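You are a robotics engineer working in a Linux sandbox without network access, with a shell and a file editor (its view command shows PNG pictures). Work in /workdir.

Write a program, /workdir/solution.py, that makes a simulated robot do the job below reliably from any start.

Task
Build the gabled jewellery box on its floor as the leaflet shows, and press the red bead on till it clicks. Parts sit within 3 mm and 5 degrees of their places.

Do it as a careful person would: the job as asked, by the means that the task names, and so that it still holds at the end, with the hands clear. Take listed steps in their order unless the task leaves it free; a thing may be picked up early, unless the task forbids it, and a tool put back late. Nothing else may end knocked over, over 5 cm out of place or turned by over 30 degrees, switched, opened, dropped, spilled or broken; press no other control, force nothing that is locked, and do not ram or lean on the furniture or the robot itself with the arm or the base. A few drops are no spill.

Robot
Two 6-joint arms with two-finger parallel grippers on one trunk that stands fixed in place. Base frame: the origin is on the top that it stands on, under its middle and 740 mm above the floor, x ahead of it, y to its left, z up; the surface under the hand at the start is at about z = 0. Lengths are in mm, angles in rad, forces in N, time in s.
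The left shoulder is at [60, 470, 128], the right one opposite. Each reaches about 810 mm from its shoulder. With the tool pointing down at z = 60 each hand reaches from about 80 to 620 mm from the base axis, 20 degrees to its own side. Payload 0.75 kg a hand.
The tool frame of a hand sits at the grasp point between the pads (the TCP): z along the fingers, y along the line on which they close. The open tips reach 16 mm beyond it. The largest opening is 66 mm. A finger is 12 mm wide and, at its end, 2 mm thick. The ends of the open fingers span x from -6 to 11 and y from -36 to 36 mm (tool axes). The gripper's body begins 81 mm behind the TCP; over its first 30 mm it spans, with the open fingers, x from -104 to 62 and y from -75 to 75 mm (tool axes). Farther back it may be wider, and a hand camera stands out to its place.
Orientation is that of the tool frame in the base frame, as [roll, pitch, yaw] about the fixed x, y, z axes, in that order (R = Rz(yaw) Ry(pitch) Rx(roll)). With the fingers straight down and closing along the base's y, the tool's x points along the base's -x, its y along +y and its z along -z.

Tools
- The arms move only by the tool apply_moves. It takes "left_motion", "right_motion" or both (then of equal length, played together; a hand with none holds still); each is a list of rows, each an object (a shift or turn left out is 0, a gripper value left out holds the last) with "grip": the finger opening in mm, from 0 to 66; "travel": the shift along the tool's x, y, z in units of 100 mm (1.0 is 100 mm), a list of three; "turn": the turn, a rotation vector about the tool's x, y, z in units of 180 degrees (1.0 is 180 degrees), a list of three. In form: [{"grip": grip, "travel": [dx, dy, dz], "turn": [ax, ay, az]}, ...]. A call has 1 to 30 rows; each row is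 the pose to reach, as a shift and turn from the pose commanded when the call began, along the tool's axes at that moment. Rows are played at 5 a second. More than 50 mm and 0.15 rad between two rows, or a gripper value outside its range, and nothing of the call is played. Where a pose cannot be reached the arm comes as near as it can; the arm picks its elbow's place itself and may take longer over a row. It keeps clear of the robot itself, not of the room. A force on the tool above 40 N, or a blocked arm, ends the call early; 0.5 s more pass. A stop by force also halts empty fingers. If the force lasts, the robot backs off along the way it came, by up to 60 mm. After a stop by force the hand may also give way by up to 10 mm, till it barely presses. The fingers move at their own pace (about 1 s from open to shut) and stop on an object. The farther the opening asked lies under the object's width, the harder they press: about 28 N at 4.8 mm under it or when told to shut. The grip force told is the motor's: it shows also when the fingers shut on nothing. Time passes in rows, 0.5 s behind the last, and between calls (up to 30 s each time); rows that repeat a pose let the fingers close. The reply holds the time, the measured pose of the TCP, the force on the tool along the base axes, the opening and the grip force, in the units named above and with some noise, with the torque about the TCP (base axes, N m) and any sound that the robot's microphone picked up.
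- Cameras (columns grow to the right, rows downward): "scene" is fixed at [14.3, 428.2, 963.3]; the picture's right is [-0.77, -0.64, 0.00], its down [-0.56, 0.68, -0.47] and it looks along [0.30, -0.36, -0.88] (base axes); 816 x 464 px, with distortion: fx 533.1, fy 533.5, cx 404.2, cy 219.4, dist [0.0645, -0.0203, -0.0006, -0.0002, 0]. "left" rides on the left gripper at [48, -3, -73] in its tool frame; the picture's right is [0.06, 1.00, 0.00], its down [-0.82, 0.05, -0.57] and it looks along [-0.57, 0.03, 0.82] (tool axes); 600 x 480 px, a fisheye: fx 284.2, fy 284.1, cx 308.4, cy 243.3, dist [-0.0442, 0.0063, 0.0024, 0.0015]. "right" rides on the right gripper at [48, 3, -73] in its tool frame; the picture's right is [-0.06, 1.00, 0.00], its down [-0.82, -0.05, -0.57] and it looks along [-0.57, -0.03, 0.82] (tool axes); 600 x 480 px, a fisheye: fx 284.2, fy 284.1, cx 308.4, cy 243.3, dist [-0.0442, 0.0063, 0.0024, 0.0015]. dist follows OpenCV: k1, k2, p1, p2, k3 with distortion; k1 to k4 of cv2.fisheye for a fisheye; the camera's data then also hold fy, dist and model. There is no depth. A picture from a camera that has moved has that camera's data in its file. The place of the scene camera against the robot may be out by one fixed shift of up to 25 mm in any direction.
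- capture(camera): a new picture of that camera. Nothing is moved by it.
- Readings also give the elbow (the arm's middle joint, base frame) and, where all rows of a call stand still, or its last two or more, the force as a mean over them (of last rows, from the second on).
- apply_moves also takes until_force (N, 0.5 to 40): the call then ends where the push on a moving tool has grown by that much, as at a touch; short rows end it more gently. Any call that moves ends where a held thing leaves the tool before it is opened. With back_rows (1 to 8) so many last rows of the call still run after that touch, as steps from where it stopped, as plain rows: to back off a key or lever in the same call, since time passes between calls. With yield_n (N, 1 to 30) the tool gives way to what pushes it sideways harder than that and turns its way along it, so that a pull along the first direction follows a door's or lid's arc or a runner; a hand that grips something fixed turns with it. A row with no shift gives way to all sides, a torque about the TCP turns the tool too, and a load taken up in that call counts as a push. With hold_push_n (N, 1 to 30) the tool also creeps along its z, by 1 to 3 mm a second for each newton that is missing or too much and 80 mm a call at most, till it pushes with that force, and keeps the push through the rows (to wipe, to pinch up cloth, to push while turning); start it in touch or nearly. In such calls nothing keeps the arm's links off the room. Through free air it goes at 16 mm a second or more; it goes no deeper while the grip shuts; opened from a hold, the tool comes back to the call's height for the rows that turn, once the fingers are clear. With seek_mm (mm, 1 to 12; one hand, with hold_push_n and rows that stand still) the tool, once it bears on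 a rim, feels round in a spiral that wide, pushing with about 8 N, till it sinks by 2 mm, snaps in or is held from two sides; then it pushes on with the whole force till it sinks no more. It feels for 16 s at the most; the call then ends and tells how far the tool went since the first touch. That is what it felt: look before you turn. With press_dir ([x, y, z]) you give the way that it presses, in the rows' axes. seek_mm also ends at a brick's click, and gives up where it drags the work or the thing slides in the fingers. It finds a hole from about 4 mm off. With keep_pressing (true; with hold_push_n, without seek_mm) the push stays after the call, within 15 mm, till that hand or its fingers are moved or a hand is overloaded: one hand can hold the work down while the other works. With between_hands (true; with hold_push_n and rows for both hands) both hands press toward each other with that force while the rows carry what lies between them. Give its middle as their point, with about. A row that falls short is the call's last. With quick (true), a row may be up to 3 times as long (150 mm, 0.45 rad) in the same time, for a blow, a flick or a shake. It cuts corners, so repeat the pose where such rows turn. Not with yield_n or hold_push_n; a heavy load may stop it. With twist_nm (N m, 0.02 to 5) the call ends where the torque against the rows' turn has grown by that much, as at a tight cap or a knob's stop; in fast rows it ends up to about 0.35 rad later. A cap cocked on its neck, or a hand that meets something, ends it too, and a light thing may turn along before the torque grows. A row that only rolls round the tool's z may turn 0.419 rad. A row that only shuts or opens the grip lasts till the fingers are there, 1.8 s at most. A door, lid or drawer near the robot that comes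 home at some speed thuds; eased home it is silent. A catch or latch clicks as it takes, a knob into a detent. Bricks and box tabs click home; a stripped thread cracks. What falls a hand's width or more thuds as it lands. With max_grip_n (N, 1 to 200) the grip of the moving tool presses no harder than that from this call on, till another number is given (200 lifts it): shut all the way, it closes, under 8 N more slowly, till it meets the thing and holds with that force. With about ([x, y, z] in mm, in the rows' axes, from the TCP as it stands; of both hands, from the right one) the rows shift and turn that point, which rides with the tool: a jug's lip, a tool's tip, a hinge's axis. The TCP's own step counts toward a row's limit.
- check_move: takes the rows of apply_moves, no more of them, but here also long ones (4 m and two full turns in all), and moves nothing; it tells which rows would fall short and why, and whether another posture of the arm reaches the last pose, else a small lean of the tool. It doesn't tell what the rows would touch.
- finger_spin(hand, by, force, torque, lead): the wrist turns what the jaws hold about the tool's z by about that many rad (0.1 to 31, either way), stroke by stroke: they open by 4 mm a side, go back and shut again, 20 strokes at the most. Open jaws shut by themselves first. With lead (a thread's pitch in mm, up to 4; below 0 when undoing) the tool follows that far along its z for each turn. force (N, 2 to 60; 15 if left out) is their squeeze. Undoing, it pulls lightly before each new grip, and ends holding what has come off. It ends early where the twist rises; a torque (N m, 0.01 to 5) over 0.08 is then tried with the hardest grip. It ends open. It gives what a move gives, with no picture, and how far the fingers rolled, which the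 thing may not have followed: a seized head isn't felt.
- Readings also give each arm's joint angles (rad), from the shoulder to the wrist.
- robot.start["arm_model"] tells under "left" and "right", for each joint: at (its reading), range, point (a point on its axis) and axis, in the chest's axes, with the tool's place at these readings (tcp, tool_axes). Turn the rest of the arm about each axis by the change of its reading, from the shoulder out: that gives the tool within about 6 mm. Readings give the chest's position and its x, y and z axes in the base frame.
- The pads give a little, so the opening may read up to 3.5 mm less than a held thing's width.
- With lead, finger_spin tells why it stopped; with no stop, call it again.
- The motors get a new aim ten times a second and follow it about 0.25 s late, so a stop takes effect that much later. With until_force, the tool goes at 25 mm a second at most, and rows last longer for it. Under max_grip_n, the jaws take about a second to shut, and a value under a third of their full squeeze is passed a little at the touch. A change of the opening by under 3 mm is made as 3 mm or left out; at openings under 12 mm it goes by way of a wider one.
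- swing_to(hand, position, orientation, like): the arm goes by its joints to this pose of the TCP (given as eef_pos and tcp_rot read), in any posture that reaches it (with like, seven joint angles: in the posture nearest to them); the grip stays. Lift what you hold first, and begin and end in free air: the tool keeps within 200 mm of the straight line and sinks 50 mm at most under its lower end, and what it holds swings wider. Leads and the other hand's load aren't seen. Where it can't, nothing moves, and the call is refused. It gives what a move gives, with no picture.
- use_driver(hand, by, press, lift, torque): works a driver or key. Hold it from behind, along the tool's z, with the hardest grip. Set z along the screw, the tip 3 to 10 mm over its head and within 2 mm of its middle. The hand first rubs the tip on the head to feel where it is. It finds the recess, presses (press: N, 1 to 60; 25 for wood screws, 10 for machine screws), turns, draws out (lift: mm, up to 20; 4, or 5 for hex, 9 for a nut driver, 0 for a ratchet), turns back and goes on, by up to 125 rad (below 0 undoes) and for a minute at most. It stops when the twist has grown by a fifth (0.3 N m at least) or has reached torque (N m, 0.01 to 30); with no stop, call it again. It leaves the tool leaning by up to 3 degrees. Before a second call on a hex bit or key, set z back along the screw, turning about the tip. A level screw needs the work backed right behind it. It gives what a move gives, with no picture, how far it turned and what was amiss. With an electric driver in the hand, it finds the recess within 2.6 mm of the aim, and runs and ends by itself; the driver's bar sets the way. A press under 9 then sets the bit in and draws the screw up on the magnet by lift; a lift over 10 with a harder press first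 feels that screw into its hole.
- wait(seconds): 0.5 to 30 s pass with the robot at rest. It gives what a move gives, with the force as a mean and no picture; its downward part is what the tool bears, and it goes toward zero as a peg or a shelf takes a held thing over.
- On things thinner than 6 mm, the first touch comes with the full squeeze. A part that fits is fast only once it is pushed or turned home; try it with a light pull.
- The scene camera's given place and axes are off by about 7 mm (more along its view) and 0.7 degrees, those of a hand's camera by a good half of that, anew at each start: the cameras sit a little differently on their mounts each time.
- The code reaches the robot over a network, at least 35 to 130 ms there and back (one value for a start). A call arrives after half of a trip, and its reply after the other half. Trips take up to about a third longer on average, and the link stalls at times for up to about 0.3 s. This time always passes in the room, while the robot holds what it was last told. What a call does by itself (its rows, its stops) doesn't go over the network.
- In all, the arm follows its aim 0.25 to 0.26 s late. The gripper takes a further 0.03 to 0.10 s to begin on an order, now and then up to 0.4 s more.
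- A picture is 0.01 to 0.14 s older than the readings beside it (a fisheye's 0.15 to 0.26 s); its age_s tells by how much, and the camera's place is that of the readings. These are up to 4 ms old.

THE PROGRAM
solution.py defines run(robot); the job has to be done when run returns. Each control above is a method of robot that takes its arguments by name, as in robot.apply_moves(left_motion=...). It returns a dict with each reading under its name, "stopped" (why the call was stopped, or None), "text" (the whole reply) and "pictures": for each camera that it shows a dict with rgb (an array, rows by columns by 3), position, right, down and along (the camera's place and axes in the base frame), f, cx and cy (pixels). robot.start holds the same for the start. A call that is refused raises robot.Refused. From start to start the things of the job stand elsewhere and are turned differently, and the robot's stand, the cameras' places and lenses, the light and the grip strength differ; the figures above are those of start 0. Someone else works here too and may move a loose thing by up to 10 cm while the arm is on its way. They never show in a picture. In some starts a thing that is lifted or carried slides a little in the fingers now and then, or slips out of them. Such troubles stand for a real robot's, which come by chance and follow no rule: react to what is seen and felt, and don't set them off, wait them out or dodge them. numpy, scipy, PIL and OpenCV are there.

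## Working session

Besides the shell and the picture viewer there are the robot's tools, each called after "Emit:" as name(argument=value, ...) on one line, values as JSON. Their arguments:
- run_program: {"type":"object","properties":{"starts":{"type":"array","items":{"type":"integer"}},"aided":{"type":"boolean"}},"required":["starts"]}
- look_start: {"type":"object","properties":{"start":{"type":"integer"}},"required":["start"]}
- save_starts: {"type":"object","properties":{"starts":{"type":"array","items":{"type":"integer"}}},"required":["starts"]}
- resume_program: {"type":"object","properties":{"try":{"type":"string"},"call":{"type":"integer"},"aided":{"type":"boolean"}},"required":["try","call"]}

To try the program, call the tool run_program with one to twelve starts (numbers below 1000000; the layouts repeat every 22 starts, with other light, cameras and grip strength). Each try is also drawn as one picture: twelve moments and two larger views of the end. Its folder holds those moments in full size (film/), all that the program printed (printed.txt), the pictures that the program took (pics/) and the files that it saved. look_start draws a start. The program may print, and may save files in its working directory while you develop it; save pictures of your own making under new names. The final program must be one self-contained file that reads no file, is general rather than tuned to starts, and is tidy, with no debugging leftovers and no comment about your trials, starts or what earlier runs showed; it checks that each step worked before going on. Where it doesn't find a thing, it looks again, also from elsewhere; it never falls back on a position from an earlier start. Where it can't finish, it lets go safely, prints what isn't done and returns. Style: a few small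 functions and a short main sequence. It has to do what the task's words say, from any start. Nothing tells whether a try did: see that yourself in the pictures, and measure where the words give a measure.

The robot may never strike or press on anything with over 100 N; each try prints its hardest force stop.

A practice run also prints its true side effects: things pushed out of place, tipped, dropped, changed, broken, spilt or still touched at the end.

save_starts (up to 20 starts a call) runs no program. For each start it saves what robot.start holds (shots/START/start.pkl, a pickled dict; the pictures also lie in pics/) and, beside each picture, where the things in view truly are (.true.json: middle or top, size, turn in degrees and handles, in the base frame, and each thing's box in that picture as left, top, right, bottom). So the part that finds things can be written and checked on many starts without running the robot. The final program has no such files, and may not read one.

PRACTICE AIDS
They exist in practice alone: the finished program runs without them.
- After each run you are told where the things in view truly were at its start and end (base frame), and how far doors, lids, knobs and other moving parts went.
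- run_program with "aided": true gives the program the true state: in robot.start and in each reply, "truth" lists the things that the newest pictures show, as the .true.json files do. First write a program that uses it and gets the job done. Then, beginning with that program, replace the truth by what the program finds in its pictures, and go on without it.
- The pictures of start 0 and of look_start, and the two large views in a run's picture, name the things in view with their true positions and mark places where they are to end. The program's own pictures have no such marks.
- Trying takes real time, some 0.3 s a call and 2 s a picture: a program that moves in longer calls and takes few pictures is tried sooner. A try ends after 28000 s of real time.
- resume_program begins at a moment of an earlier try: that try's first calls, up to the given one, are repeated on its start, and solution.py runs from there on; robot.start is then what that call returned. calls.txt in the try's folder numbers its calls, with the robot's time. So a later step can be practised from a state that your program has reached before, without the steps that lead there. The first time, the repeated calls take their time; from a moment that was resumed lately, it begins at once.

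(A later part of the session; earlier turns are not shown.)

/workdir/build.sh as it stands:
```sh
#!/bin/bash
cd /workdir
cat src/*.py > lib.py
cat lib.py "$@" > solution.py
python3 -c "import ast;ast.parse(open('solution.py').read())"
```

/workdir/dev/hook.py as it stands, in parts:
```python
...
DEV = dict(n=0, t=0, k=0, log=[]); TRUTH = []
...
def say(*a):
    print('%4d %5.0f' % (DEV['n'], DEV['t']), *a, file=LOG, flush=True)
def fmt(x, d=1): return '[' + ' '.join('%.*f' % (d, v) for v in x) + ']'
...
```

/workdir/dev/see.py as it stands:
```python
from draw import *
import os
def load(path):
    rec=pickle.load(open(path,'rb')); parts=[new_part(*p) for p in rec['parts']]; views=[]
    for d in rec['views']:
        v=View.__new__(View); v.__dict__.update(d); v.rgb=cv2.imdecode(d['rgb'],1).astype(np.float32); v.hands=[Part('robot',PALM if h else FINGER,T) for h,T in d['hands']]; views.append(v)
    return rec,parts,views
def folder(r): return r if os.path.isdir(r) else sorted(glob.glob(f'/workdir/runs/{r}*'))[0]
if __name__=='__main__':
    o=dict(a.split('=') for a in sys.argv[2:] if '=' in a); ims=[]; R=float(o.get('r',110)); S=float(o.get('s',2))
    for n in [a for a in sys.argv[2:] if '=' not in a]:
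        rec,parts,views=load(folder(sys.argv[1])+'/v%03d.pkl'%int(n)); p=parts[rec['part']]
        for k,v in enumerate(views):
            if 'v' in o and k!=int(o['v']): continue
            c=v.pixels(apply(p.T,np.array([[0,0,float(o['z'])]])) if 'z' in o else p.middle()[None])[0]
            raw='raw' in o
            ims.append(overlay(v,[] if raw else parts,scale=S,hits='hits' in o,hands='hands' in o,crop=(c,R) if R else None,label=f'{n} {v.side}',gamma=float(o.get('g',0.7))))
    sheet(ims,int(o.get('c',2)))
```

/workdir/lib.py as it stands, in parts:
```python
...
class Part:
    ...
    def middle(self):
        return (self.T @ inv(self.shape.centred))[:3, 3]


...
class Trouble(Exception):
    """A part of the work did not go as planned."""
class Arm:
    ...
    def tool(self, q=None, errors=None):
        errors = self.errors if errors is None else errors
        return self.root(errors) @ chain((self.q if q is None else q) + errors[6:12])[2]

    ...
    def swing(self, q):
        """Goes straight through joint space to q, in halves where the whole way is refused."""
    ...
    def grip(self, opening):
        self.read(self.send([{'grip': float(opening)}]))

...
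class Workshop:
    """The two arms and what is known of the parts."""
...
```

```bash
cd /workdir && cat src/30_vision.py; cat dev/st.py; ls runs | tail -20; ls runs/042_start24 | grep -v '^v[0-9]' | head -60
```

```text
# ---------------------------------------------------------------- pictures

def features(rgb):
    """Two hues and a damped brightness, on a log scale."""
    r, g, b = np.moveaxis(np.log(np.asarray(rgb, np.float32) + 10), -1, 0)
    return np.stack([r - b, 2 * g - r - b, 0.1 * (r + g + b)], -1)


def picture_pose(picture):
    axes = np.array([picture['right'], picture['down'], picture['along']]).T
    return pose(Rotation.from_matrix(axes).as_matrix(), picture['position'])


class View:
    """A fisheye picture, the camera's pose with its spread (mm, rad), and the hands that are in the way."""

    def __init__(self, picture, T, spread, hands):
        self.rgb = picture['rgb'].astype(np.float32)
        self.focus = np.array([picture['f'], picture['fy']])
        self.centre = np.array([picture['cx'], picture['cy']])
        self.lens = np.r_[picture['dist'][::-1], 1]
        self.T, self.expected, self.spread, self.hands = T, T, np.repeat(spread, 3), hands
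        self.size = np.array(self.rgb.shape[1::-1])

    def project(self, points):
        """Pixels of points in the camera's frame."""
        r = norm(points[..., :2], axis=-1, keepdims=True) + 1e-9
        angle = np.arctan2(r, points[..., 2:])
        return self.centre + self.focus * points[..., :2] / r * angle * np.polyval(self.lens, np.minimum(angle ** 2, 2))

    def rays(self, pixels):
        """Directions in the world of the rays through pixels."""
        flat = (pixels - self.centre) / self.focus
        angle = r = norm(flat, axis=-1, keepdims=True) + 1e-9
        for _ in range(5):
            angle = r / np.polyval(self.lens, angle ** 2)
        return np.concatenate([flat / r * np.sin(angle), np.cos(angle)], -1) @ self.T[:3, :3].T

    def pixels(self, points):
        return self.project((points - self.T[:3, 3]) @ self.T[:3, :3])

    def colours(self, pixels):
        return cv2.remap(self.rgb, pixels.astype(np.float32), None, cv2.INTER_LINEAR)

    def shows(self, pixels):
        inside = ((pixels > 5) & (pixels < self.size - 6)).all(-1)
        return inside & (norm(pixels - self.size / 2, axis=-1) < 288)

    def trace(self, parts, pixels):
        return trace(parts + self.hands, self.T[:3, 3], self.rays(pixels))


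def trace(parts, origin, rays):
    """Distance, material and normal of what rays meet; the table if no part."""
    distance = origin[2] / np.maximum(-rays[:, 2], 0.02)
    kind, normal = np.zeros(len(rays), int), np.tile(Z, (len(rays), 1))
    for part in parts:
        R = part.T[:3, :3]
        reach, face = part.shape.cast((origin - part.T[:3, 3]) @ R, rays @ R)
        hit = reach < distance
        distance[hit], kind[hit] = reach[hit], part.shape.kinds[face[hit]]
        normal[hit] = part.shape.planes[face[hit], :3] @ R.T
    return distance, kind, normal


def surface(parts, spots):
    """Height of what lies uppermost at some spots."""
    rays = unit(spots * [1, 1, 0] - 1e5 * Z)
    return 1e5 + trace(parts, 1e5 * Z, rays)[0] * rays[:, 2]


# ---------------------------------------------------------------- fitting edges

def outline_points(view, part, spacing):
    """Points along a part's silhouette and creases, in its frame, with their edges' directions."""
    shape, eye = part.shape, (inv(part.T) @ view.T)[:3, 3]
    front = shape.planes[:, :3] @ eye + shape.planes[:, 3] > 0
    one, other = shape.edges[:, 2], shape.edges[:, 3]
    sharp = (shape.planes[one, :3] * shape.planes[other, :3]).sum(1) < 0.8
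    edges = shape.edges[(front[one] ^ front[other]) | (front[one] & front[other] & sharp)]
    a, b = shape.corners[edges[:, 0]], shape.corners[edges[:, 1]]
    angle = norm(unit(a - eye) - unit(b - eye), axis=1)
    counts = np.clip(np.round(angle * view.focus[0] / spacing), 1, 60).astype(int)
    edge = np.repeat(np.arange(len(edges)), counts)
    share = (np.arange(len(edge)) - (np.cumsum(counts) - counts)[edge] + 0.5) / counts[edge]
    return a[edge] + share[:, None] * (b - a)[edge], unit(b - a)[edge]


def expected_edges(view, parts, used, free):
    """Where the model foretells a visible step in colour, and the colours on its two sides."""
    found = [outline_points(view, part, 3 if part in free else 6) for part in used]
    owner = np.repeat(np.arange(len(used)), [len(points) for points, _ in found])
    local = np.vstack([points for points, _ in found])
    world = np.vstack([apply(part.T, points) for part, (points, _) in zip(used, found)])
    along = np.vstack([ways @ part.T[:3, :3].T for part, (_, ways) in zip(used, found)])
    pixel = view.pixels(world)
    seen = view.shows(pixel)
    owner, local, world, along, pixel = owner[seen], local[seen], world[seen], along[seen], pixel[seen]
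    across = unit(view.pixels(world + 0.05 * along) - pixel)[:, ::-1] * [-1, 1]
    distance, kind, normal = view.trace(parts, np.vstack([pixel + k * across for k in (-0.05, 0.05, -2, 2)]))
    colour = features(shade(kind, normal)).reshape(4, -1, 3)
    good = np.abs(distance.reshape(4, -1)[:2].min(0) - norm(world - view.T[:3, 3], axis=1)) < 1
    good &= norm(colour[1] - colour[0], axis=1) > 0.12
    good &= (np.abs(colour[:2] - colour[2:]).sum(2) < 0.07).all(0)
    good &= kind.reshape(4, -1).max(0) < np.where(owner < len(used) - len(free), KIND['paper'], KIND['ignored'])
    edges = dict(owner=owner, local=local, pixel=pixel, across=across, before=colour[0], after=colour[1])
    return {name: values[good] for name, values in edges.items()}


def find_edges(view, edges, reach):
    """Searches across each foretold edge for its step in colour; adds the pixel found and a weight."""
    half, across = 6, edges['across']
    offsets = np.arange(-reach - 3, reach + 3.01, 0.5)
    profile = 0
    for k in (-2, 0, 2):
        where = (edges['pixel'] + k * across[:, ::-1] * [1, -1])[:, None] + offsets[:, None] * across[:, None]
        profile = profile + view.colours(where) / 3
    total = np.concatenate([0 * profile[:, :1], np.cumsum(profile, 1)], 1)
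    c = np.arange(half, len(offsets) - half)
    before = (total[:, c - 1] - total[:, c - half]) / (half - 1)
    after = (total[:, c + half + 1] - total[:, c + 2]) / (half - 1)
    seen_before, seen_after = features(before), features(after)
    step = (edges['after'] - edges['before'])[:, None]
    strength = ((seen_after - seen_before) * step).sum(2) / (step * step).sum(2)
    miss = (seen_before - edges['before'][:, None]) ** 2 + (seen_after - edges['after'][:, None]) ** 2
    score = np.clip(strength, 0, 1.5) * np.exp(-miss @ [4, 4, 2] - 0.3 * (offsets[c] / reach) ** 2)
    rows, best = np.arange(len(score)), score.argmax(1)
    slope = ((profile[:, 2:] - profile[:, :-2]) * (after - before)[rows, best][:, None]).sum(2)
    place = offsets[c][best]
    for _ in range(3):
        weight = np.maximum(slope, 0) ** 2 * np.exp(-0.3 * (offsets[1:-1] - place[:, None]) ** 2) + 1e-9
        place = weight @ offsets[1:-1] / weight.sum(1)
    edges['found'] = edges['pixel'] + place[:, None] * across
    edges['weight'] = np.clip((score[rows, best] - 0.1) / 0.3, 0, 1)


def edge_errors(view, edges, used, frames):
    """Pixel errors of the edges, and their slopes against the camera's pose and each free part's."""
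    poses = np.array([part.T for part in used])[edges['owner']]
    world = np.einsum('nij,nj->ni', poses[:, :3, :3], edges['local']) + poses[:, :3, 3]
    seen = apply(inv(view.T), world)
    pixel = view.project(seen)
    pull = np.stack([((view.project(seen + 0.01 * e) - pixel) * edges['across']).sum(1) * 100 for e in (X, Y, Z)], 1)
    slopes = [-np.c_[pull, np.cross(seen, pull)]]
    for part, frame in frames.items():
        own = pull @ view.T[:3, :3].T @ frame[:3, :3] * (edges['owner'] == used.index(part))[:, None]
        slopes.append(np.c_[own, np.cross(apply(inv(frame), world), own)])
    return ((pixel - edges['found']) * edges['across']).sum(1), np.hstack(slopes)


def fit(views, parts, free=None, reaches=(8, 5, 3), trusted=None):
    """Fits the cameras' poses, and those of the free parts, to the edges in the views.

    free maps a part to a frame and its spread along and about that frame's axes. Gives, for each free part,
    the share of its edges that were found where the fit puts them.
    """
    free = free or {}
    used = [part for part in (trusted or parts) if part not in free] + list(free)
    starts = {part: inv(frame) @ part.T for part, (frame, _) in free.items()}
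    prior = np.concatenate([view.spread for view in views] + [spread for _, spread in free.values()]) ** -2.
    x = np.zeros((len(views) + len(free), 6))
    x[:len(views)] = [untwist(inv(view.expected) @ view.T) for view in views]
    frames = {part: frame for part, (frame, _) in free.items()}
    for reach in reaches:
        for view in views:
            view.edges = expected_edges(view, parts, used, free)
            if len(view.edges['owner']):
                find_edges(view, view.edges, reach)
        for k in range(6):
            normal, pull = np.diag(prior), prior * x.ravel()
            for i, view in enumerate(views):
                view.information, view.edges['good'] = np.zeros((6, 6)), np.zeros(0, bool)
                if len(view.edges['owner']):
                    error, slopes = edge_errors(view, view.edges, used, frames)
                    weight = 0.5 * view.edges['weight'] / (1 + (error / max(0.8, reach / 2 * 0.75 ** k)) ** 2) ** 2
                    own = np.r_[6 * i:6 * i + 6, 6 * len(views):x.size]
                    normal[np.ix_(own, own)] += (slopes.T * weight) @ slopes
                    pull[own] += slopes.T @ (weight * error)
                    still = weight * (view.edges['owner'] < len(used) - len(free))
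                    view.information = (slopes[:, :6].T * still) @ slopes[:, :6]
                    view.edges['good'] = (np.abs(error) < 1.2) & (view.edges['weight'] > 0.25)
            x -= np.linalg.solve(normal, pull).reshape(-1, 6)
            for view, row in zip(views, x):
                view.T = view.expected @ twist(row)
            for part, row in zip(free, x[len(views):]):
                frames[part] = free[part][0] @ twist(row)
                part.T = frames[part] @ starts[part]
    for view in views:
        view.match = view.edges['good'].sum() / (len(view.edges['good']) + 20)
    owner, good = (np.concatenate([view.edges[name] for view in views]) for name in ('owner', 'good'))
    return [good[owner == used.index(part)].sum() / ((owner == used.index(part)).sum() + 5) for part in free]


def locate_camera(view, parts, tries):
    """Fits a camera whose pose is known only roughly, from ever farther guesses till the edges agree."""
    guess, best = view.T, (0, view.T)
    for k in range(tries):
        x = RANDOM.standard_normal(6) * [25, 15, 5, 0.03, 0.03, 0.03] * min(k, 1 + k / 15)
        view.T = pose(spin(x[3:]) @ guess[:3, :3], guess[:3, 3] + x[:3])
        fit([view], parts, reaches=(30, 20, 12, 8, 5))
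        best = max(best, (view.match, view.T), key=lambda tried: tried[0])
        if view.match > 0.62:
            break
    view.T = best[1]
    fit([view], parts, reaches=(5, 3))


# ---------------------------------------------------------------- searching by colour

def likeness(seen, expected):
    miss = (seen - expected) / np.float32([0.24, 0.16, 0.17])
    return np.log(np.exp(-0.5 * (miss * miss).sum(-1)) + 0.03)


class Evidence:
    """How much better a supposed surface explains the views' pixels than the known parts do."""

    STEP = 2

    def __init__(self, views, parts):
        self.views, self.parts, self.maps = views, list(parts), []
        for view in views:
            small = cv2.resize(view.rgb, None, fx=1 / self.STEP, fy=1 / self.STEP, interpolation=cv2.INTER_AREA)
            pixels = (np.indices(small.shape[:2]).reshape(2, -1)[::-1].T + 0.5) * self.STEP - 0.5
            distance, kind, normal = view.trace(parts, pixels)
            seen = features(small).reshape(-1, 3)
            known = np.where(kind >= KIND['paper'], np.nan, likeness(seen, features(shade(kind, normal))))
            self.maps.append((seen, view.rays(pixels), distance, known))

    def covered(self, part):
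        """For each view: its maps, the pixels that a part would cover, and the part's distance and likeness there."""
        for view, (seen, rays, distance, known) in zip(self.views, self.maps):
            reach, kind, normal = trace([part], view.T[:3, 3], rays)
            hit = reach < distance
            yield distance, known, hit, reach[hit], likeness(seen[hit], features(shade(kind[hit], normal[hit])))

    def gain(self, part):
        return sum(np.nansum(fitting - known[hit]) for _, known, hit, _, fitting in self.covered(part))

    def add(self, part):
        self.parts.append(part)
        for distance, known, hit, reach, fitting in self.covered(part):
            distance[hit], known[hit] = reach, fitting

    def sightings(self, points):
        """For each view: the colours at some points, how well the known parts explain them, and whether they are in sight."""
        for view, (seen, _, distance, known) in zip(self.views, self.maps):
            pixel, back = view.pixels(points), view.T[:3, 3] - points
            cell = np.clip(pixel + 0.5, 0, view.size - 1).astype(int) // self.STEP @ [1, view.size[0] // self.STEP]
            shown = view.shows(pixel) & (norm(back, axis=-1) < distance[cell] + 6) & np.isfinite(known[cell])
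            yield seen[cell], np.nan_to_num(known[cell]), shown, back

    def weigh(self, points, kinds, normals):
        """The gain for each of some surface points, summed over the views by how large they would show it."""
        total, expected = 0, features(shade(kinds, normals))
        for seen, known, shown, back in self.sightings(points):
            reach = norm(back, axis=-1)
            size = shown * np.maximum((back * normals).sum(-1), 0) / reach * np.minimum(250 / reach, 1)
            total = total + (likeness(seen, expected) - known) * size
        return total

    def haze(self, points, material):
        """The gain for each of some points if it lay within a material, whichever way that faces."""
        total, count, shades = np.zeros(len(points)), 2, features(shade(material, np.outer((0, 0.4, 1), Z)))
        for seen, known, shown, _ in self.sightings(points):
            total[shown] += np.max([likeness(seen[shown], each) for each in shades], 0) - known[shown]
            count = count + shown
        return total / count

    def score(self, shape, poses, count):
        some = shape.spread[:count]
        faces = shape.faces[some]
        normals = shape.planes[faces, :3] @ np.swapaxes(poses[:, :3, :3], 1, 2)
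        return self.weigh(apply(poses, shape.points[some]), shape.kinds[faces], normals).mean(1)

    def climb(self, shape, frame, T, spread, rounds=8, tries=100):
        """The best pose near T by a random search that narrows; the spread is along and about a frame's axes."""
        best, spread, own = np.zeros(6), np.array(spread, float), inv(frame) @ T
        for _ in range(rounds):
            x = best + spread * RANDOM.standard_normal((tries, 6))
            x[0] = best
            top = x[np.argsort(-self.score(shape, frame @ twist(x) @ own, 200))[:tries // 10]]
            best, spread = top[0], 0.5 * spread + 0.5 * top.std(0)
        return frame @ twist(best) @ own

    def likeliest(self, shape, poses, count):
        """The best few of some poses of a shape, each unlike the others."""
        scores, middles, found = self.score(shape, poses, 40), poses @ inv(shape.centred), []
        for _ in range(count):
            found.append(poses[scores.argmax()])
            away, turned = gap_between(middles[scores.argmax()], middles)
            scores[(away < 20) & (turned < 50)] = -np.inf
        return found

    def lying(self, kind, region):
        """The likeliest poses of a part that lies steadily on a level top."""
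        shape, spots = SHAPES[kind], grid(region * [1, 1, 0], 3 if np.ptp(region[:, 0]) < 100 else 6).reshape(-1, 3)
        height = surface(self.parts, spots)
        spots = (spots + np.outer(height, Z))[(height < 30) | (kind == 'bead')]
        spots, found = best_spread(spots, self.haze(spots + 7 * Z, shape.material)), []
        for attitude, count in zip(attitudes(kind) if len(spots) else [], (3, 2, 2, 2)):
            turns = pose(turn(Z, np.arange(0, 360, 15)) @ attitude) @ shape.centred
            poses = pose(p=spots - apply(turns[0], shape.corners)[:, 2].min() * Z)[:, None] @ turns
            found += self.likeliest(shape, poses.reshape(-1, 4, 4), count)
        return found

    def leaning(self, shape, region):
        """The likeliest poses of a shape that is turned in any way."""
        cell, radius = 6, norm(shape.high - shape.low) / 2 + 6
        cells = grid(region + np.outer(SIGNS, [radius] * 3), cell)
        points, haze = cells.reshape(-1, 3), np.full(cells.shape[:3], -3.)
        space = ((cells > TABLE[0] - [50, 50, 0]) & (cells < TABLE[1] + 50)).all(-1)
        haze[space] = self.haze(cells[space], shape.material)
        within = ((region[0] <= points) & (points <= region[1])).all(1)
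        middles = best_spread(points[within], gaussian_filter(np.maximum(haze, 0), radius / 60).ravel()[within])
        turns = pose(Rotation.random(2000, RANDOM).as_matrix()) @ shape.centred
        strides = np.array(haze.strides) // haze.itemsize
        offsets = (apply(turns, RANDOM.choice(shape.points, 40)) / cell).round().astype(int) @ strides
        scores = np.array([haze.take(offsets + k).mean(1) for k in ((middles - points[0]) / cell).round().astype(int) @ strides])
        i, k = np.unravel_index(np.argsort(-scores, None)[:3000], scores.shape)
        return self.likeliest(shape, pose(p=middles[i]) @ turns[k], 5)


TABLE = np.array([(-340, -410, 0), (240, 480, 190)])
NEARBY = np.outer(SIGNS, (18, 18, 18))


def grid(region, spacing):
    return np.stack(np.meshgrid(*[np.arange(a, b + 1, spacing) for a, b in region.T], indexing='ij'), -1).astype(float)


def best_spread(points, gains, count=260):
    """Those of some points that have the best gains, and an even choice of all that have a good gain."""
    points, good, spacing = points[np.argsort(-gains)], (gains > 0.5).sum(), 6
    while len(thinned(points[:good], spacing)) > count:
        spacing *= 1.1
    return np.vstack([points[:30], thinned(points[:good], spacing)])


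def leaflet_pose(evidence):
    """The leaflet stands behind the board, where the views show the red picture that is printed on it."""
    picture = grid(np.array([(0, -196, 27), (0, -108, 80)]), 6).reshape(-1, 3) @ turn(Y, 29.4).T
    places = grid(np.array([(146, -90, 0), (176, 90, 0)]), 3).reshape(-1, 3)
    gains = evidence.haze((places[:, None] + picture).reshape(-1, 3), KIND['red']).reshape(len(places), -1).mean(1)
    return pose(p=places[(gains - np.abs(places[:, 1]) / 1000).argmax()])


def own_frame(part):
    return pose(p=part.middle())


def best_views(views, part, parts, count=5):
    """The views that show most of a part."""
    points = part.points()[::len(part.shape.points) // 60]

    def worth(view):
        pixel, reach = view.pixels(points), norm(points - view.T[:3, 3], axis=1)
        return ((view.shows(pixel) & (view.trace(parts, pixel)[0] > reach - 8)) / reach).sum()
    return sorted(views, key=worth)[-count:]


def plausibility(part, parts):
    """1 for a part that stands upright on something; less if it is overturned, 0 if it is buried or floats."""
    points = part.points()
    buried, gap = (ground(points) - points[:, 2]).max(), (points[:, 2] - surface(parts, points)).min()
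    return np.clip((5 - buried) / 2.5, 0, 1) * np.clip((8 - gap) / 4, 0, 1) * (1 if part.T[2, 2] > 0.9 else 0.97)


def likeliest_twin(part, worth):
    """A part, or one that is turned so as to look nearly the same, whichever is worth most."""
    return max([part] + [new_part(part.kind, part.T @ T) for T in TWINS.get(part.kind, ())], key=worth)


def search(kind, evidence, region):
    """Looks for a loose part of this kind; gives the best find and its share of matching edges."""
    shape = SHAPES[kind]
    spread = np.array((5, 5, 1, 0.002, 0.002, 0.3) if kind == 'bead' else (6, 6, 4, 0.12, 0.12, 0.12))

    def refined(T):
        part = new_part(kind, T)
        quality, = fit(best_views(evidence.views, part, evidence.parts), evidence.parts + [part],
                       {part: (own_frame(part), spread)}, (8, 5, 3))
        return evidence.gain(part) * plausibility(part, evidence.parts), quality, part

    def best_near(poses, *finds):
        finds += tuple(refined(evidence.climb(shape, own_frame(new_part(kind, T)), T, 1.3 * spread)) for T in poses)
        return max(finds, key=lambda find: find[0] * min(find[1], 0.7))

    find = best_near(evidence.lying(kind, region), (0, 0, new_part(kind, pose(p=region.mean(0)))))
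    if find[1] < 0.7 and kind != 'bead':
        find = best_near(evidence.leaning(shape, region), find)
    gain, quality, part = best_near([find[2].T] * 2, find)
    twin = likeliest_twin(part, lambda twin: evidence.gain(twin) * plausibility(twin, evidence.parts))
    if twin is not part:
        gain, quality, part = refined(twin.T)
    return part, quality if gain > 0 else 0


# ---------------------------------------------------------------- how the bead lies

SPOKES = lathe((1, 0), sides=72)[:, :2]
BEAD_TURNS = [np.eye(3), turn(Y, 180), *(turn(Z, azimuth) @ turn(Y, tilt) for tilt in (90, 138) for azimuth in range(0, 360, 10))]


def off_centre(radii):
    """The shift that best explains the radii along the spokes, and what it and a common radius leave of them."""
    terms, weight = np.c_[SPOKES, np.ones(len(SPOKES))], np.ones(len(SPOKES))
    for _ in range(6):
        x = np.linalg.lstsq(terms * weight[:, None], radii * weight, rcond=None)[0]
        weight = 1 / np.hypot(0.3, radii - terms @ x)
    return x[:2], radii - terms @ x


def bead_outline(view, middle):
    """The bead's centre in a view, and the radii along the spokes at which its redness ends."""
    centre, steps = view.pixels(middle), np.arange(6, 12.5, 0.1) * view.focus[0] / norm(view.T[:3, 3] - middle)
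    radii = np.zeros(len(SPOKES))
    for _ in range(4):
        centre = centre + off_centre(radii)[0]
        redness = gaussian_filter(view.colours(centre + SPOKES[:, None] * steps[:, None]) @ (X - Y), (0, 2))
        fall = np.minimum(np.gradient(redness, axis=1), 0) ** 2
        weight = fall * np.exp(-0.2 * (steps - steps[fall.argmax(1), None]) ** 2) + 1e-9
        radii = weight @ steps / weight.sum(1)
    return centre, radii


def bead_match(view, centre, radii, bead):
    """Grows as an outline has a bead's shape, and as the bore, if it faces the view, looks darker than its rim."""
    middle = view.pixels(bead.middle())
    sides = ConvexHull(view.pixels(apply(bead.T, bead.shape.corners)) - middle).equations
    shift, rest = off_centre(radii - 1 / (SPOKES @ sides[:, :2].T / -sides[:, 2]).max(1))
    rings = view.pixels(apply(bead.T, lathe((1, 0), (4.6, 0), sides=8))) - middle + centre + shift
    bore, rim = view.colours(rings.reshape(2, 8, 2))[..., 0] + 5
    facing = bead.T[:3, 2] @ unit(bead.T[:3, 3] - view.T[:3, 3]) > 0.35
    return np.exp(-8 * rest ** 2).mean() + 0.4 * facing * np.clip(np.log(np.sort(rim)[1] / bore.mean()), -0.6, 0.6)


def bead_as_it_lies(views, middle):
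    """Upright or overturned, the bead looks nearly alike; close views tell which way it lies."""
    outlines = [(view, *bead_outline(view, middle)) for view in views]
    beads = [new_part('bead', pose(R, middle) @ SHAPES['bead'].centred) for R in BEAD_TURNS]
    return max(beads, key=lambda bead: np.mean([bead_match(*each, bead) for each in outlines]) + 0.06 * (bead is beads[0]))
from see import *
def state(run,k):
    s = pickle.load(open(folder(run)+'/state%02d.pkl'%k, 'rb')); shop = Workshop.__new__(Workshop); shop.arms = []
    for d in s['arms']:
        arm = Arm.__new__(Arm); arm.__dict__.update(d); shop.arms.append(arm)
    shop.parts = [new_part(*p) for p in s['parts']]; shop.fixed = [shop.parts[i] for i in s['fixed']]
    steps = instructions()
    for j,(step, i) in enumerate(zip(steps, s['steps'])):
        step.part = None if i is None else shop.parts[i]; step.seat = s['seats'][j] if 'seats' in s else step.part and step.part.T
    return shop,steps
def describe(T):
    z=T[:3,2]; return 'az%.0f t%.0f %s'%(np.degrees(np.arctan2(z[1],z[0])),np.degrees(np.arccos(min(1,-z[2]))),'^' if T[2,0]>0.05 else 'v')
037_start4
038_start10
038_start11
038_start14
038_start17
039_start0
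039_start12
039_start13
039_start5
040_start12
040_start34
040_start9
041_start12
041_start34
042_start19
042_start22
042_start23
042_start24
042_start25
042_start26
act0147.pkl
act0159.pkl
act0298.pkl
act0310.pkl
act0322.pkl
act0362.pkl
act0374.pkl
act0387.pkl
act0427.pkl
act0470.pkl
act0516.pkl
act0562.pkl
act0608.pkl
act0651.pkl
act0694.pkl
act0737.pkl
act0783.pkl
act0826.pkl
act0838.pkl
act0851.pkl
act0863.pkl
act0876.pkl
act0919.pkl
act0959.pkl
act1002.pkl
calls.txt
film
film.png
log.txt
pics
printed.txt
solution.py
state00.pkl
state01.pkl
state02.pkl
state03.pkl
survey001.pkl
survey003.pkl
survey004.pkl
survey033.pkl
survey036.pkl
survey037.pkl
survey038.pkl
survey039.pkl
survey040.pkl
survey041.pkl
survey042.pkl
survey043.pkl
survey044.pkl
survey045.pkl
survey050.pkl
survey051.pkl
survey052.pkl
```

```bash
cd /workdir && cat > dev/x_drop2.py <<'EOF'

# ---- practice: whole job, but some parts are let fall at a random point of their real route
_travel = Workshop.travel
def travel(self, arm, q):
    k = DEV['steps'].index(DEV['step']) if DEV.get('step') else -1
    if 'drops' not in DEV and arm.load:
        rng = DEV['rng'] = np.random.default_rng(SEED + int(abs(arm.robot.start['right_eef_pos'][0]) * 10))
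        DEV['drops'] = [int(rng.choice(group)) for group in DROPS]; say('will drop', DEV['drops'])
    if not (arm.load and k in DEV['drops']): return _travel(self, arm, q)
    DEV['drops'].remove(k)
    route = self.route(arm, q)
    if route is None: raise Trouble('no way')
    stops = [arm.q] + route
    qs = np.concatenate([np.linspace(a, b, 21)[1:] for a, b in zip(stops, stops[1:])]); P = arm.tool(qs)[:, :3, 3]
    s = np.r_[0, np.cumsum(norm(np.diff(P, axis=0), axis=1))]; i = int(np.searchsorted(s, DEV['rng'].uniform(0.1, 0.85) * s[-1]))
    for w in route[:i // 20]: arm.swing(w)
    arm.swing(qs[i]); arm.load.T = arm.tool() @ inv(arm.grasp)
    say('DROP', arm.load.kind, 'at', fmt(arm.load.middle(), 0), 'of', len(route), 'swings, length %.0f' % s[-1]); print('drop', arm.load.kind, end='; ')
    arm.grip(40); raise Trouble('left the tool (practice)')
Workshop.travel = travel
EOF
cat > dev/cfg.py <<'EOF'
RESUME, LAST, STOP, MOST = None, 16, False, 30
SEED, DROPS = 1, [(0, 1, 2, 3), (4, 5, 6, 7), (8, 9), (10, 11), (12, 13, 14), (15,)]
EOF
./build.sh dev/cfg.py dev/hook.py dev/x_drop2.py && cat dev/mock.py | head -60; cat dev/lg
```

```text
"""kinematic mock with rendering: python3 mock.py START"""
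import os, sys, pickle, importlib.util
sys.path.insert(0,'/workdir/dev'); os.makedirs('/tmp/mock',exist_ok=True); os.chdir('/tmp/mock')
from t_plan import *
class Mock:
    class Refused(Exception): pass
    def __init__(s, n):
        s.start=pickle.load(open(f'/workdir/shots/{n}/start.pkl','rb')); s.parts,arms,ox=world(n); s.t=0
        s.arms={a.side:a for a in arms}
        for a in arms: a.read(s.start); a.errors[6:12]=np.random.randn(6)*0.02; a.aim=a.q; a.gap=66
    def reply(s):
        r=dict(t=s.t,stopped=None,text='',pictures={})
        for k,a in s.arms.items():
            T=a.shoulder@chain(a.q)[2]; r[k+'_eef_pos']=T[:3,3]; r[k+'_tcp_rot']=Rotation.from_matrix(T[:3,:3]).as_euler('xyz'); r[k+'_finger_gap']=a.gap; r[k+'_wrist_force']=[0,0,0]
            r[k+'_joint angles']=np.insert(a.q*np.array([-a.sign,1,1,-a.sign,1,-a.sign]),2,0)
            if a.load: a.load.T=a.tool()@inv(a.grasp)
        return r
    def to(s,a,aim):
        a.heading=np.clip(a.heading+(aim-a.aim)/0.01,-1,1); a.aim=aim; a.q=aim-droop(aim,a.heading)
    def wait(s,seconds): s.t+=seconds; return s.reply()
    def swing_to(s,hand,position,orientation,like):
        a=s.arms[hand]; s.t+=2; s.to(a,solve_chain(inv(a.shoulder)@pose(Rotation.from_euler('xyz',orientation).as_matrix(),position))); return s.reply()
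    def apply_moves(s,**kw):
        for k,a in s.arms.items():
            T0=chain(a.aim)[2]; last=np.zeros(6)
            for row in kw.get(k+'_motion',[]):
                x=np.r_[np.array(row.get('travel',[0,0,0]))*100,np.array(row.get('turn',[0,0,0]))*np.pi]
                assert norm((x-last)[:3])<50 and norm((x-last)[3:])<0.15, 'row too long'
                last=x; s.to(a,solve_chain(T0@twist(x))); s.t+=0.2
                if 'grip' in row:
                    a.gap=row['grip']; a.load=None
                    if a.gap<1:
                        line=apply(a.tool(),PAD+[0,0,3]+np.arange(-20,20,.25)[:,None]*Y)
                        for p in s.parts[2:]:
                            w=np.any([p.shape.depth(apply(inv(p.T),line+e*a.tool()[:3,0]+f*a.tool()[:3,2]))>0 for e in(-5,0,5) for f in (0,-5)],0).nonzero()[0]
                            if len(w): a.gap=np.ptp(w)*.25-2; a.load=p; a.grasp=inv(p.T)@a.tool()
        return s.reply()
    def capture(s,camera):
        a=s.arms[camera]; pic=dict(s.start['pictures'][camera]); v=View(pic,a.camera(),(1,1),[h for b in s.arms.values() for h in b.hand()])
        px=np.indices((480,600)).reshape(2,-1)[::-1].T.astype(float); d,k,n=v.trace(s.parts,px)
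        pic['rgb']=cv2.GaussianBlur(shade(k,n).reshape(480,600,3),(0,0),0.8).astype(np.uint8)
        return dict(t=s.t,stopped=None,text='',pictures={camera:pic})
spec=importlib.util.spec_from_file_location('solution','/workdir/solution.py'); m=importlib.util.module_from_spec(spec); sys.modules['solution']=m; spec.loader.exec_module(m)
if len(sys.argv)>2: m.LAST=int(sys.argv[2])
m.run(Mock(int(sys.argv[1])))
#!/bin/bash
# lg RUN [from-step [to-step]]: compact log
f=$(ls -d /workdir/runs/${1%/} /workdir/runs/${1%/}* 2>/dev/null | head -1)/log.txt
awk -v a=${2:-0} -v b=${3:-99} '/ STEP /{k=$4} k>=a && k<=b' $f | grep -v -E "${SKIP:-grip|watch|slide}" | sed -E 's/^ *([0-9]+) +[0-9]+ +/\1 /; s/ (long |short )?[a-z]+ q/ q/; s/OFF //' | cut -c1-${W:-150}
```

Emit:
run_program(starts=[0,4,13,9])

```text
start 0: the program ran to its end; ended at 1681 s after 1159 calls; force stops 0; side effects: none; picture: runs/043_start0/film.png
truly, at the start (base frame, mm): grooved post middle [434.0, 312.0, 60.0], turned -90.0 degrees; grooved post middle [376.0, 312.0, 60.0], turned -90.0 degrees; grooved post middle [318.0, 312.0, 60.0], turned -90.0 degrees; grooved post middle [260.0, 312.0, 60.0], turned -90.0 degrees; long wall middle [264.0, -275.0, 50.0], turned -90.0 degrees; short wall middle [264.0, -422.0, 50.0], turned -90.0 degrees; long wall middle [206.0, -275.0, 50.0], turned -90.0 degrees; short wall middle [206.0, -422.0, 50.0], turned -90.0 degrees; ring insert middle [392.0, -269.0, 38.0], turned -17.0 degrees; eaves frame middle [412.0, 170.0, 24.0], turned -90.0 degrees; pointed gable middle [334.0, -422.0, 45.0], turned -90.0 degrees; pointed gable middle [409.0, -422.0, 45.0], turned -90.0 degrees; roof panel middle [303.0, 170.0, 25.0], turned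 -90.0 degrees; roof panel middle [182.0, 172.0, 25.0], turned 77.0 degrees; ridge beam middle [119.0, -194.0, 11.0], turned 105.0 degrees; ridge bead middle [204.0, 312.0, 20.0], turned -90.0 degrees
truly, at the end (base frame, mm): grooved post middle [298.0, 11.0, 64.0], turned 90.0 degrees; grooved post middle [381.0, 11.0, 64.0], turned 0.0 degrees; grooved post middle [298.0, -149.0, 64.0], turned 179.0 degrees; short wall middle [339.0, 11.0, 66.0], turned 180.0 degrees; long wall middle [298.0, -68.0, 66.0], turned -90.0 degrees; eaves frame middle [339.0, -69.0, 116.0], turned -90.0 degrees; pointed gable middle [334.0, -422.0, 45.0], turned -90.0 degrees; pointed gable middle [338.0, -7.0, 143.0], turned -179.0 degrees; roof panel middle [303.0, 171.0, 25.0], turned -90.0 degrees; roof panel middle [182.0, 172.0, 25.0], turned 77.0 degrees; ridge beam middle [119.0, -194.0, 11.0], turned 105.0 degrees; ridge bead middle [204.0, 312.0, 20.0], turned -90.0 degrees; jewellery box floor middle [339.0, -70.0, 20.0], turned -90.0 degrees; jewellery kit board middle [324.0, -70.0, 12.0], turned -90.0 degrees; jewellery kit leaflet middle [589.0, -70.0, 133.0], turned -90.0 degrees
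drop post; post: left the tool (practice)
drop long wall; long wall: left the tool (practice)
drop insert; insert: left the tool (practice)
gable: the gable has moved
gable: the gable has moved
gable: the gable has moved
gable: the gable has moved
gable: the gable has moved
gable: the gable has moved
gable: the gable has moved
gable: the gable has moved
gable: the gable has moved
gable: the gable has moved
gable: the gable has moved
gable: the gable has moved
gable: the gable has moved
gable: the gable has moved
FAILED 1158 Enough()

start 4: the program ran to its end; ended at 4331 s after 3005 calls; force stops 1, the hardest at 56 N; side effects: jewel post is still touched; picture: runs/043_start4/film.png
truly, at the start (base frame, mm): grooved post middle [484.0, 312.0, 60.0], turned -90.0 degrees; grooved post middle [426.0, 312.0, 60.0], turned -90.0 degrees; grooved post middle [368.0, 312.0, 60.0], turned -90.0 degrees; grooved post middle [310.0, 312.0, 60.0], turned -90.0 degrees; long wall middle [314.0, -275.0, 50.0], turned -90.0 degrees; short wall middle [314.0, -422.0, 50.0], turned -90.0 degrees; long wall middle [256.0, -275.0, 50.0], turned -90.0 degrees; short wall middle [256.0, -422.0, 50.0], turned -90.0 degrees; ring insert middle [413.0, -262.0, 38.0], turned -177.0 degrees; eaves frame middle [462.0, 170.0, 24.0], turned -90.0 degrees; pointed gable middle [384.0, -422.0, 45.0], turned -90.0 degrees; pointed gable middle [459.0, -422.0, 45.0], turned -90.0 degrees; roof panel middle [353.0, 170.0, 25.0], turned -90.0 degrees; roof panel middle [192.0, 97.0, 20.0], turned 77.0 degrees; ridge beam middle [213.0, -130.0, 21.0], turned 173.0 degrees; ridge bead middle [310.0, 56.0, 20.0], turned -70.0 degrees
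truly, at the end (base frame, mm): grooved post middle [430.0, 10.0, 64.0], turned 1.0 degrees; grooved post middle [277.0, 0.0, 227.0], turned -60.0 degrees; grooved post middle [430.0, -150.0, 64.0], turned -91.0 degrees; grooved post middle [348.0, -150.0, 64.0], turned 178.0 degrees; short wall middle [390.0, 9.0, 66.0], turned 1.0 degrees; long wall middle [349.0, -71.0, 66.0], turned 90.0 degrees; short wall middle [389.0, -150.0, 66.0], turned 1.0 degrees; ring insert middle [389.0, -71.0, 54.0], turned -90.0 degrees; eaves frame middle [389.0, -70.0, 116.0], turned -90.0 degrees; roof panel middle [424.0, -71.0, 143.0], turned 90.0 degrees; roof panel middle [355.0, -71.0, 143.0], turned -90.0 degrees; ridge beam middle [389.0, -72.0, 170.0], turned 90.0 degrees; ridge bead middle [194.0, -107.0, 8.0], turned 158.0 degrees; jewellery box floor middle [389.0, -70.0, 20.0], turned -90.0 degrees; jewellery kit board middle [374.0, -70.0, 12.0], turned -90.0 degrees; jewellery kit leaflet middle [642.0, -98.0, 133.0], turned -89.0 degrees
drop post; post: left the tool (practice)
drop long wall; long wall: left the tool (practice)
long wall: the long wall is not where it was
long wall: the long wall is not where it was
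long wall: the long wall is not where it was
post: the post does not go in
post: stopped in row 6 (right hand): the force on the tool passed its limit at 56 N (the readings are from after the stop) (hand on the other arm); the commanded pose is now the measured one
post: the post is not where it was
post: the post is not where it was
post: the post is not where it was
drop frame; frame: left the tool (practice)
drop gable; gable: left the tool (practice)
gable: stopped (right hand): the held thing left the tool; the commanded pose is now the measured one
drop panel; panel: left the tool (practice)
drop bead; bead: left the tool (practice)
FAILED 2989 Enough()

start 13: the program ran to its end; ended at 2263 s after 1564 calls; force stops 0; side effects: none; picture: runs/043_start13/film.png
truly, at the start (base frame, mm): grooved post middle [434.0, 312.0, 60.0], turned -90.0 degrees; grooved post middle [376.0, 312.0, 60.0], turned -90.0 degrees; grooved post middle [318.0, 312.0, 60.0], turned -90.0 degrees; grooved post middle [260.0, 312.0, 60.0], turned -90.0 degrees; long wall middle [264.0, -275.0, 50.0], turned -90.0 degrees; short wall middle [264.0, -422.0, 50.0], turned -90.0 degrees; long wall middle [206.0, -275.0, 50.0], turned -90.0 degrees; short wall middle [206.0, -422.0, 50.0], turned -90.0 degrees; ring insert middle [416.0, -275.0, 38.0], turned -90.0 degrees; eaves frame middle [412.0, 170.0, 24.0], turned -90.0 degrees; pointed gable middle [334.0, -422.0, 45.0], turned -90.0 degrees; pointed gable middle [409.0, -422.0, 45.0], turned -90.0 degrees; roof panel middle [303.0, 170.0, 25.0], turned -90.0 degrees; roof panel middle [215.0, 170.0, 25.0], turned -90.0 degrees; ridge beam middle [140.0, -35.0, 11.0], turned 76.0 degrees; ridge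 bead middle [112.0, 123.0, 8.0], turned -144.0 degrees
truly, at the end (base frame, mm): grooved post middle [295.0, 11.0, 64.0], turned 90.0 degrees; grooved post middle [377.0, 11.0, 64.0], turned 0.0 degrees; grooved post middle [295.0, -150.0, 64.0], turned -180.0 degrees; grooved post middle [377.0, -149.0, 64.0], turned -90.0 degrees; long wall middle [377.0, -68.0, 66.0], turned -90.0 degrees; short wall middle [335.0, 10.0, 66.0], turned 0.0 degrees; long wall middle [295.0, -69.0, 66.0], turned -90.0 degrees; short wall middle [336.0, -150.0, 66.0], turned 0.0 degrees; eaves frame middle [335.0, -69.0, 116.0], turned -90.0 degrees; pointed gable middle [335.0, -131.0, 137.0], turned 0.0 degrees; pointed gable middle [335.0, -7.0, 137.0], turned -180.0 degrees; roof panel middle [370.0, -67.0, 143.0], turned 90.0 degrees; roof panel middle [301.0, -68.0, 143.0], turned -90.0 degrees; ridge beam middle [335.0, -70.0, 170.0], turned 90.0 degrees; ridge bead middle [335.0, -70.0, 179.0], turned -171.0 degrees; beech block middle [234.0, -645.0, 14.0], turned -90.0 degrees
drop post; post: left the tool (practice)
drop long wall; long wall: left the tool (practice)
drop insert; insert: left the tool (practice)
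drop gable; gable: left the tool (practice)
drop panel; panel: left the tool (practice)
drop bead; bead: left the tool (practice)
The box is built and its bead is pressed on.
calls 1561 2262.7

start 9: the program ran to its end; ended at 5816 s after 5021 calls; force stops 0; side effects: jewel short is still touched; picture: runs/043_start9/film.png
truly, at the start (base frame, mm): grooved post middle [434.0, 312.0, 60.0], turned -90.0 degrees; grooved post middle [376.0, 312.0, 60.0], turned -90.0 degrees; grooved post middle [318.0, 312.0, 60.0], turned -90.0 degrees; grooved post middle [260.0, 312.0, 60.0], turned -90.0 degrees; long wall middle [264.0, -275.0, 50.0], turned -90.0 degrees; short wall middle [264.0, -422.0, 50.0], turned -90.0 degrees; long wall middle [206.0, -275.0, 50.0], turned -90.0 degrees; short wall middle [206.0, -422.0, 50.0], turned -90.0 degrees; ring insert middle [416.0, -275.0, 38.0], turned -90.0 degrees; eaves frame middle [412.0, 170.0, 24.0], turned -90.0 degrees; pointed gable middle [334.0, -422.0, 45.0], turned -90.0 degrees; pointed gable middle [409.0, -422.0, 45.0], turned -90.0 degrees; roof panel middle [303.0, 170.0, 25.0], turned -90.0 degrees; roof panel middle [134.0, 199.0, 13.0], turned 87.0 degrees; ridge beam middle [178.0, -58.0, 23.0], turned -18.0 degrees; ridge bead middle [175.0, 85.0, 20.0], turned -40.0 degrees
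truly, at the end (base frame, mm): grooved post middle [380.0, 10.0, 64.0], turned 1.0 degrees; grooved post middle [298.0, -150.0, 64.0], turned 180.0 degrees; grooved post middle [380.0, -151.0, 64.0], turned -90.0 degrees; grooved post middle [298.0, 10.0, 64.0], turned 1.0 degrees; long wall middle [380.0, -72.0, 66.0], turned -90.0 degrees; short wall middle [216.0, 26.0, 255.0], turned 17.0 degrees; long wall middle [298.0, -71.0, 66.0], turned -90.0 degrees; short wall middle [206.0, -422.0, 50.0], turned -90.0 degrees; ring insert middle [416.0, -275.0, 38.0], turned -90.0 degrees; eaves frame middle [412.0, 170.0, 24.0], turned -90.0 degrees; pointed gable middle [334.0, -422.0, 45.0], turned -90.0 degrees; pointed gable middle [409.0, -422.0, 45.0], turned -90.0 degrees; roof panel middle [303.0, 170.0, 25.0], turned -90.0 degrees; roof panel middle [134.0, 199.0, 13.0], turned 87.0 degrees; ridge beam middle [178.0, -58.0, 23.0], turned -18.0 degrees; ridge bead middle [175.0, 85.0, 20.0], turned -40.0 degrees
drop post; post: left the tool (practice)
drop long wall; long wall: left the tool (practice)
short wall: the short wall does not go in
short wall: the short wall does not go in
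short wall: the short wall does not go in
short wall: the short wall does not go in
short wall: the short wall does not go in
short wall: the short wall does not go in
short wall: the short wall does not go in
short wall: the short wall does not go in
short wall: the short wall does not go in
short wall: the short wall does not go in
short wall: the short wall does not go in
short wall: the short wall does not go in
short wall: the short wall does not go in
short wall: the short wall does not go in
FAILED 5002 Enough()
```

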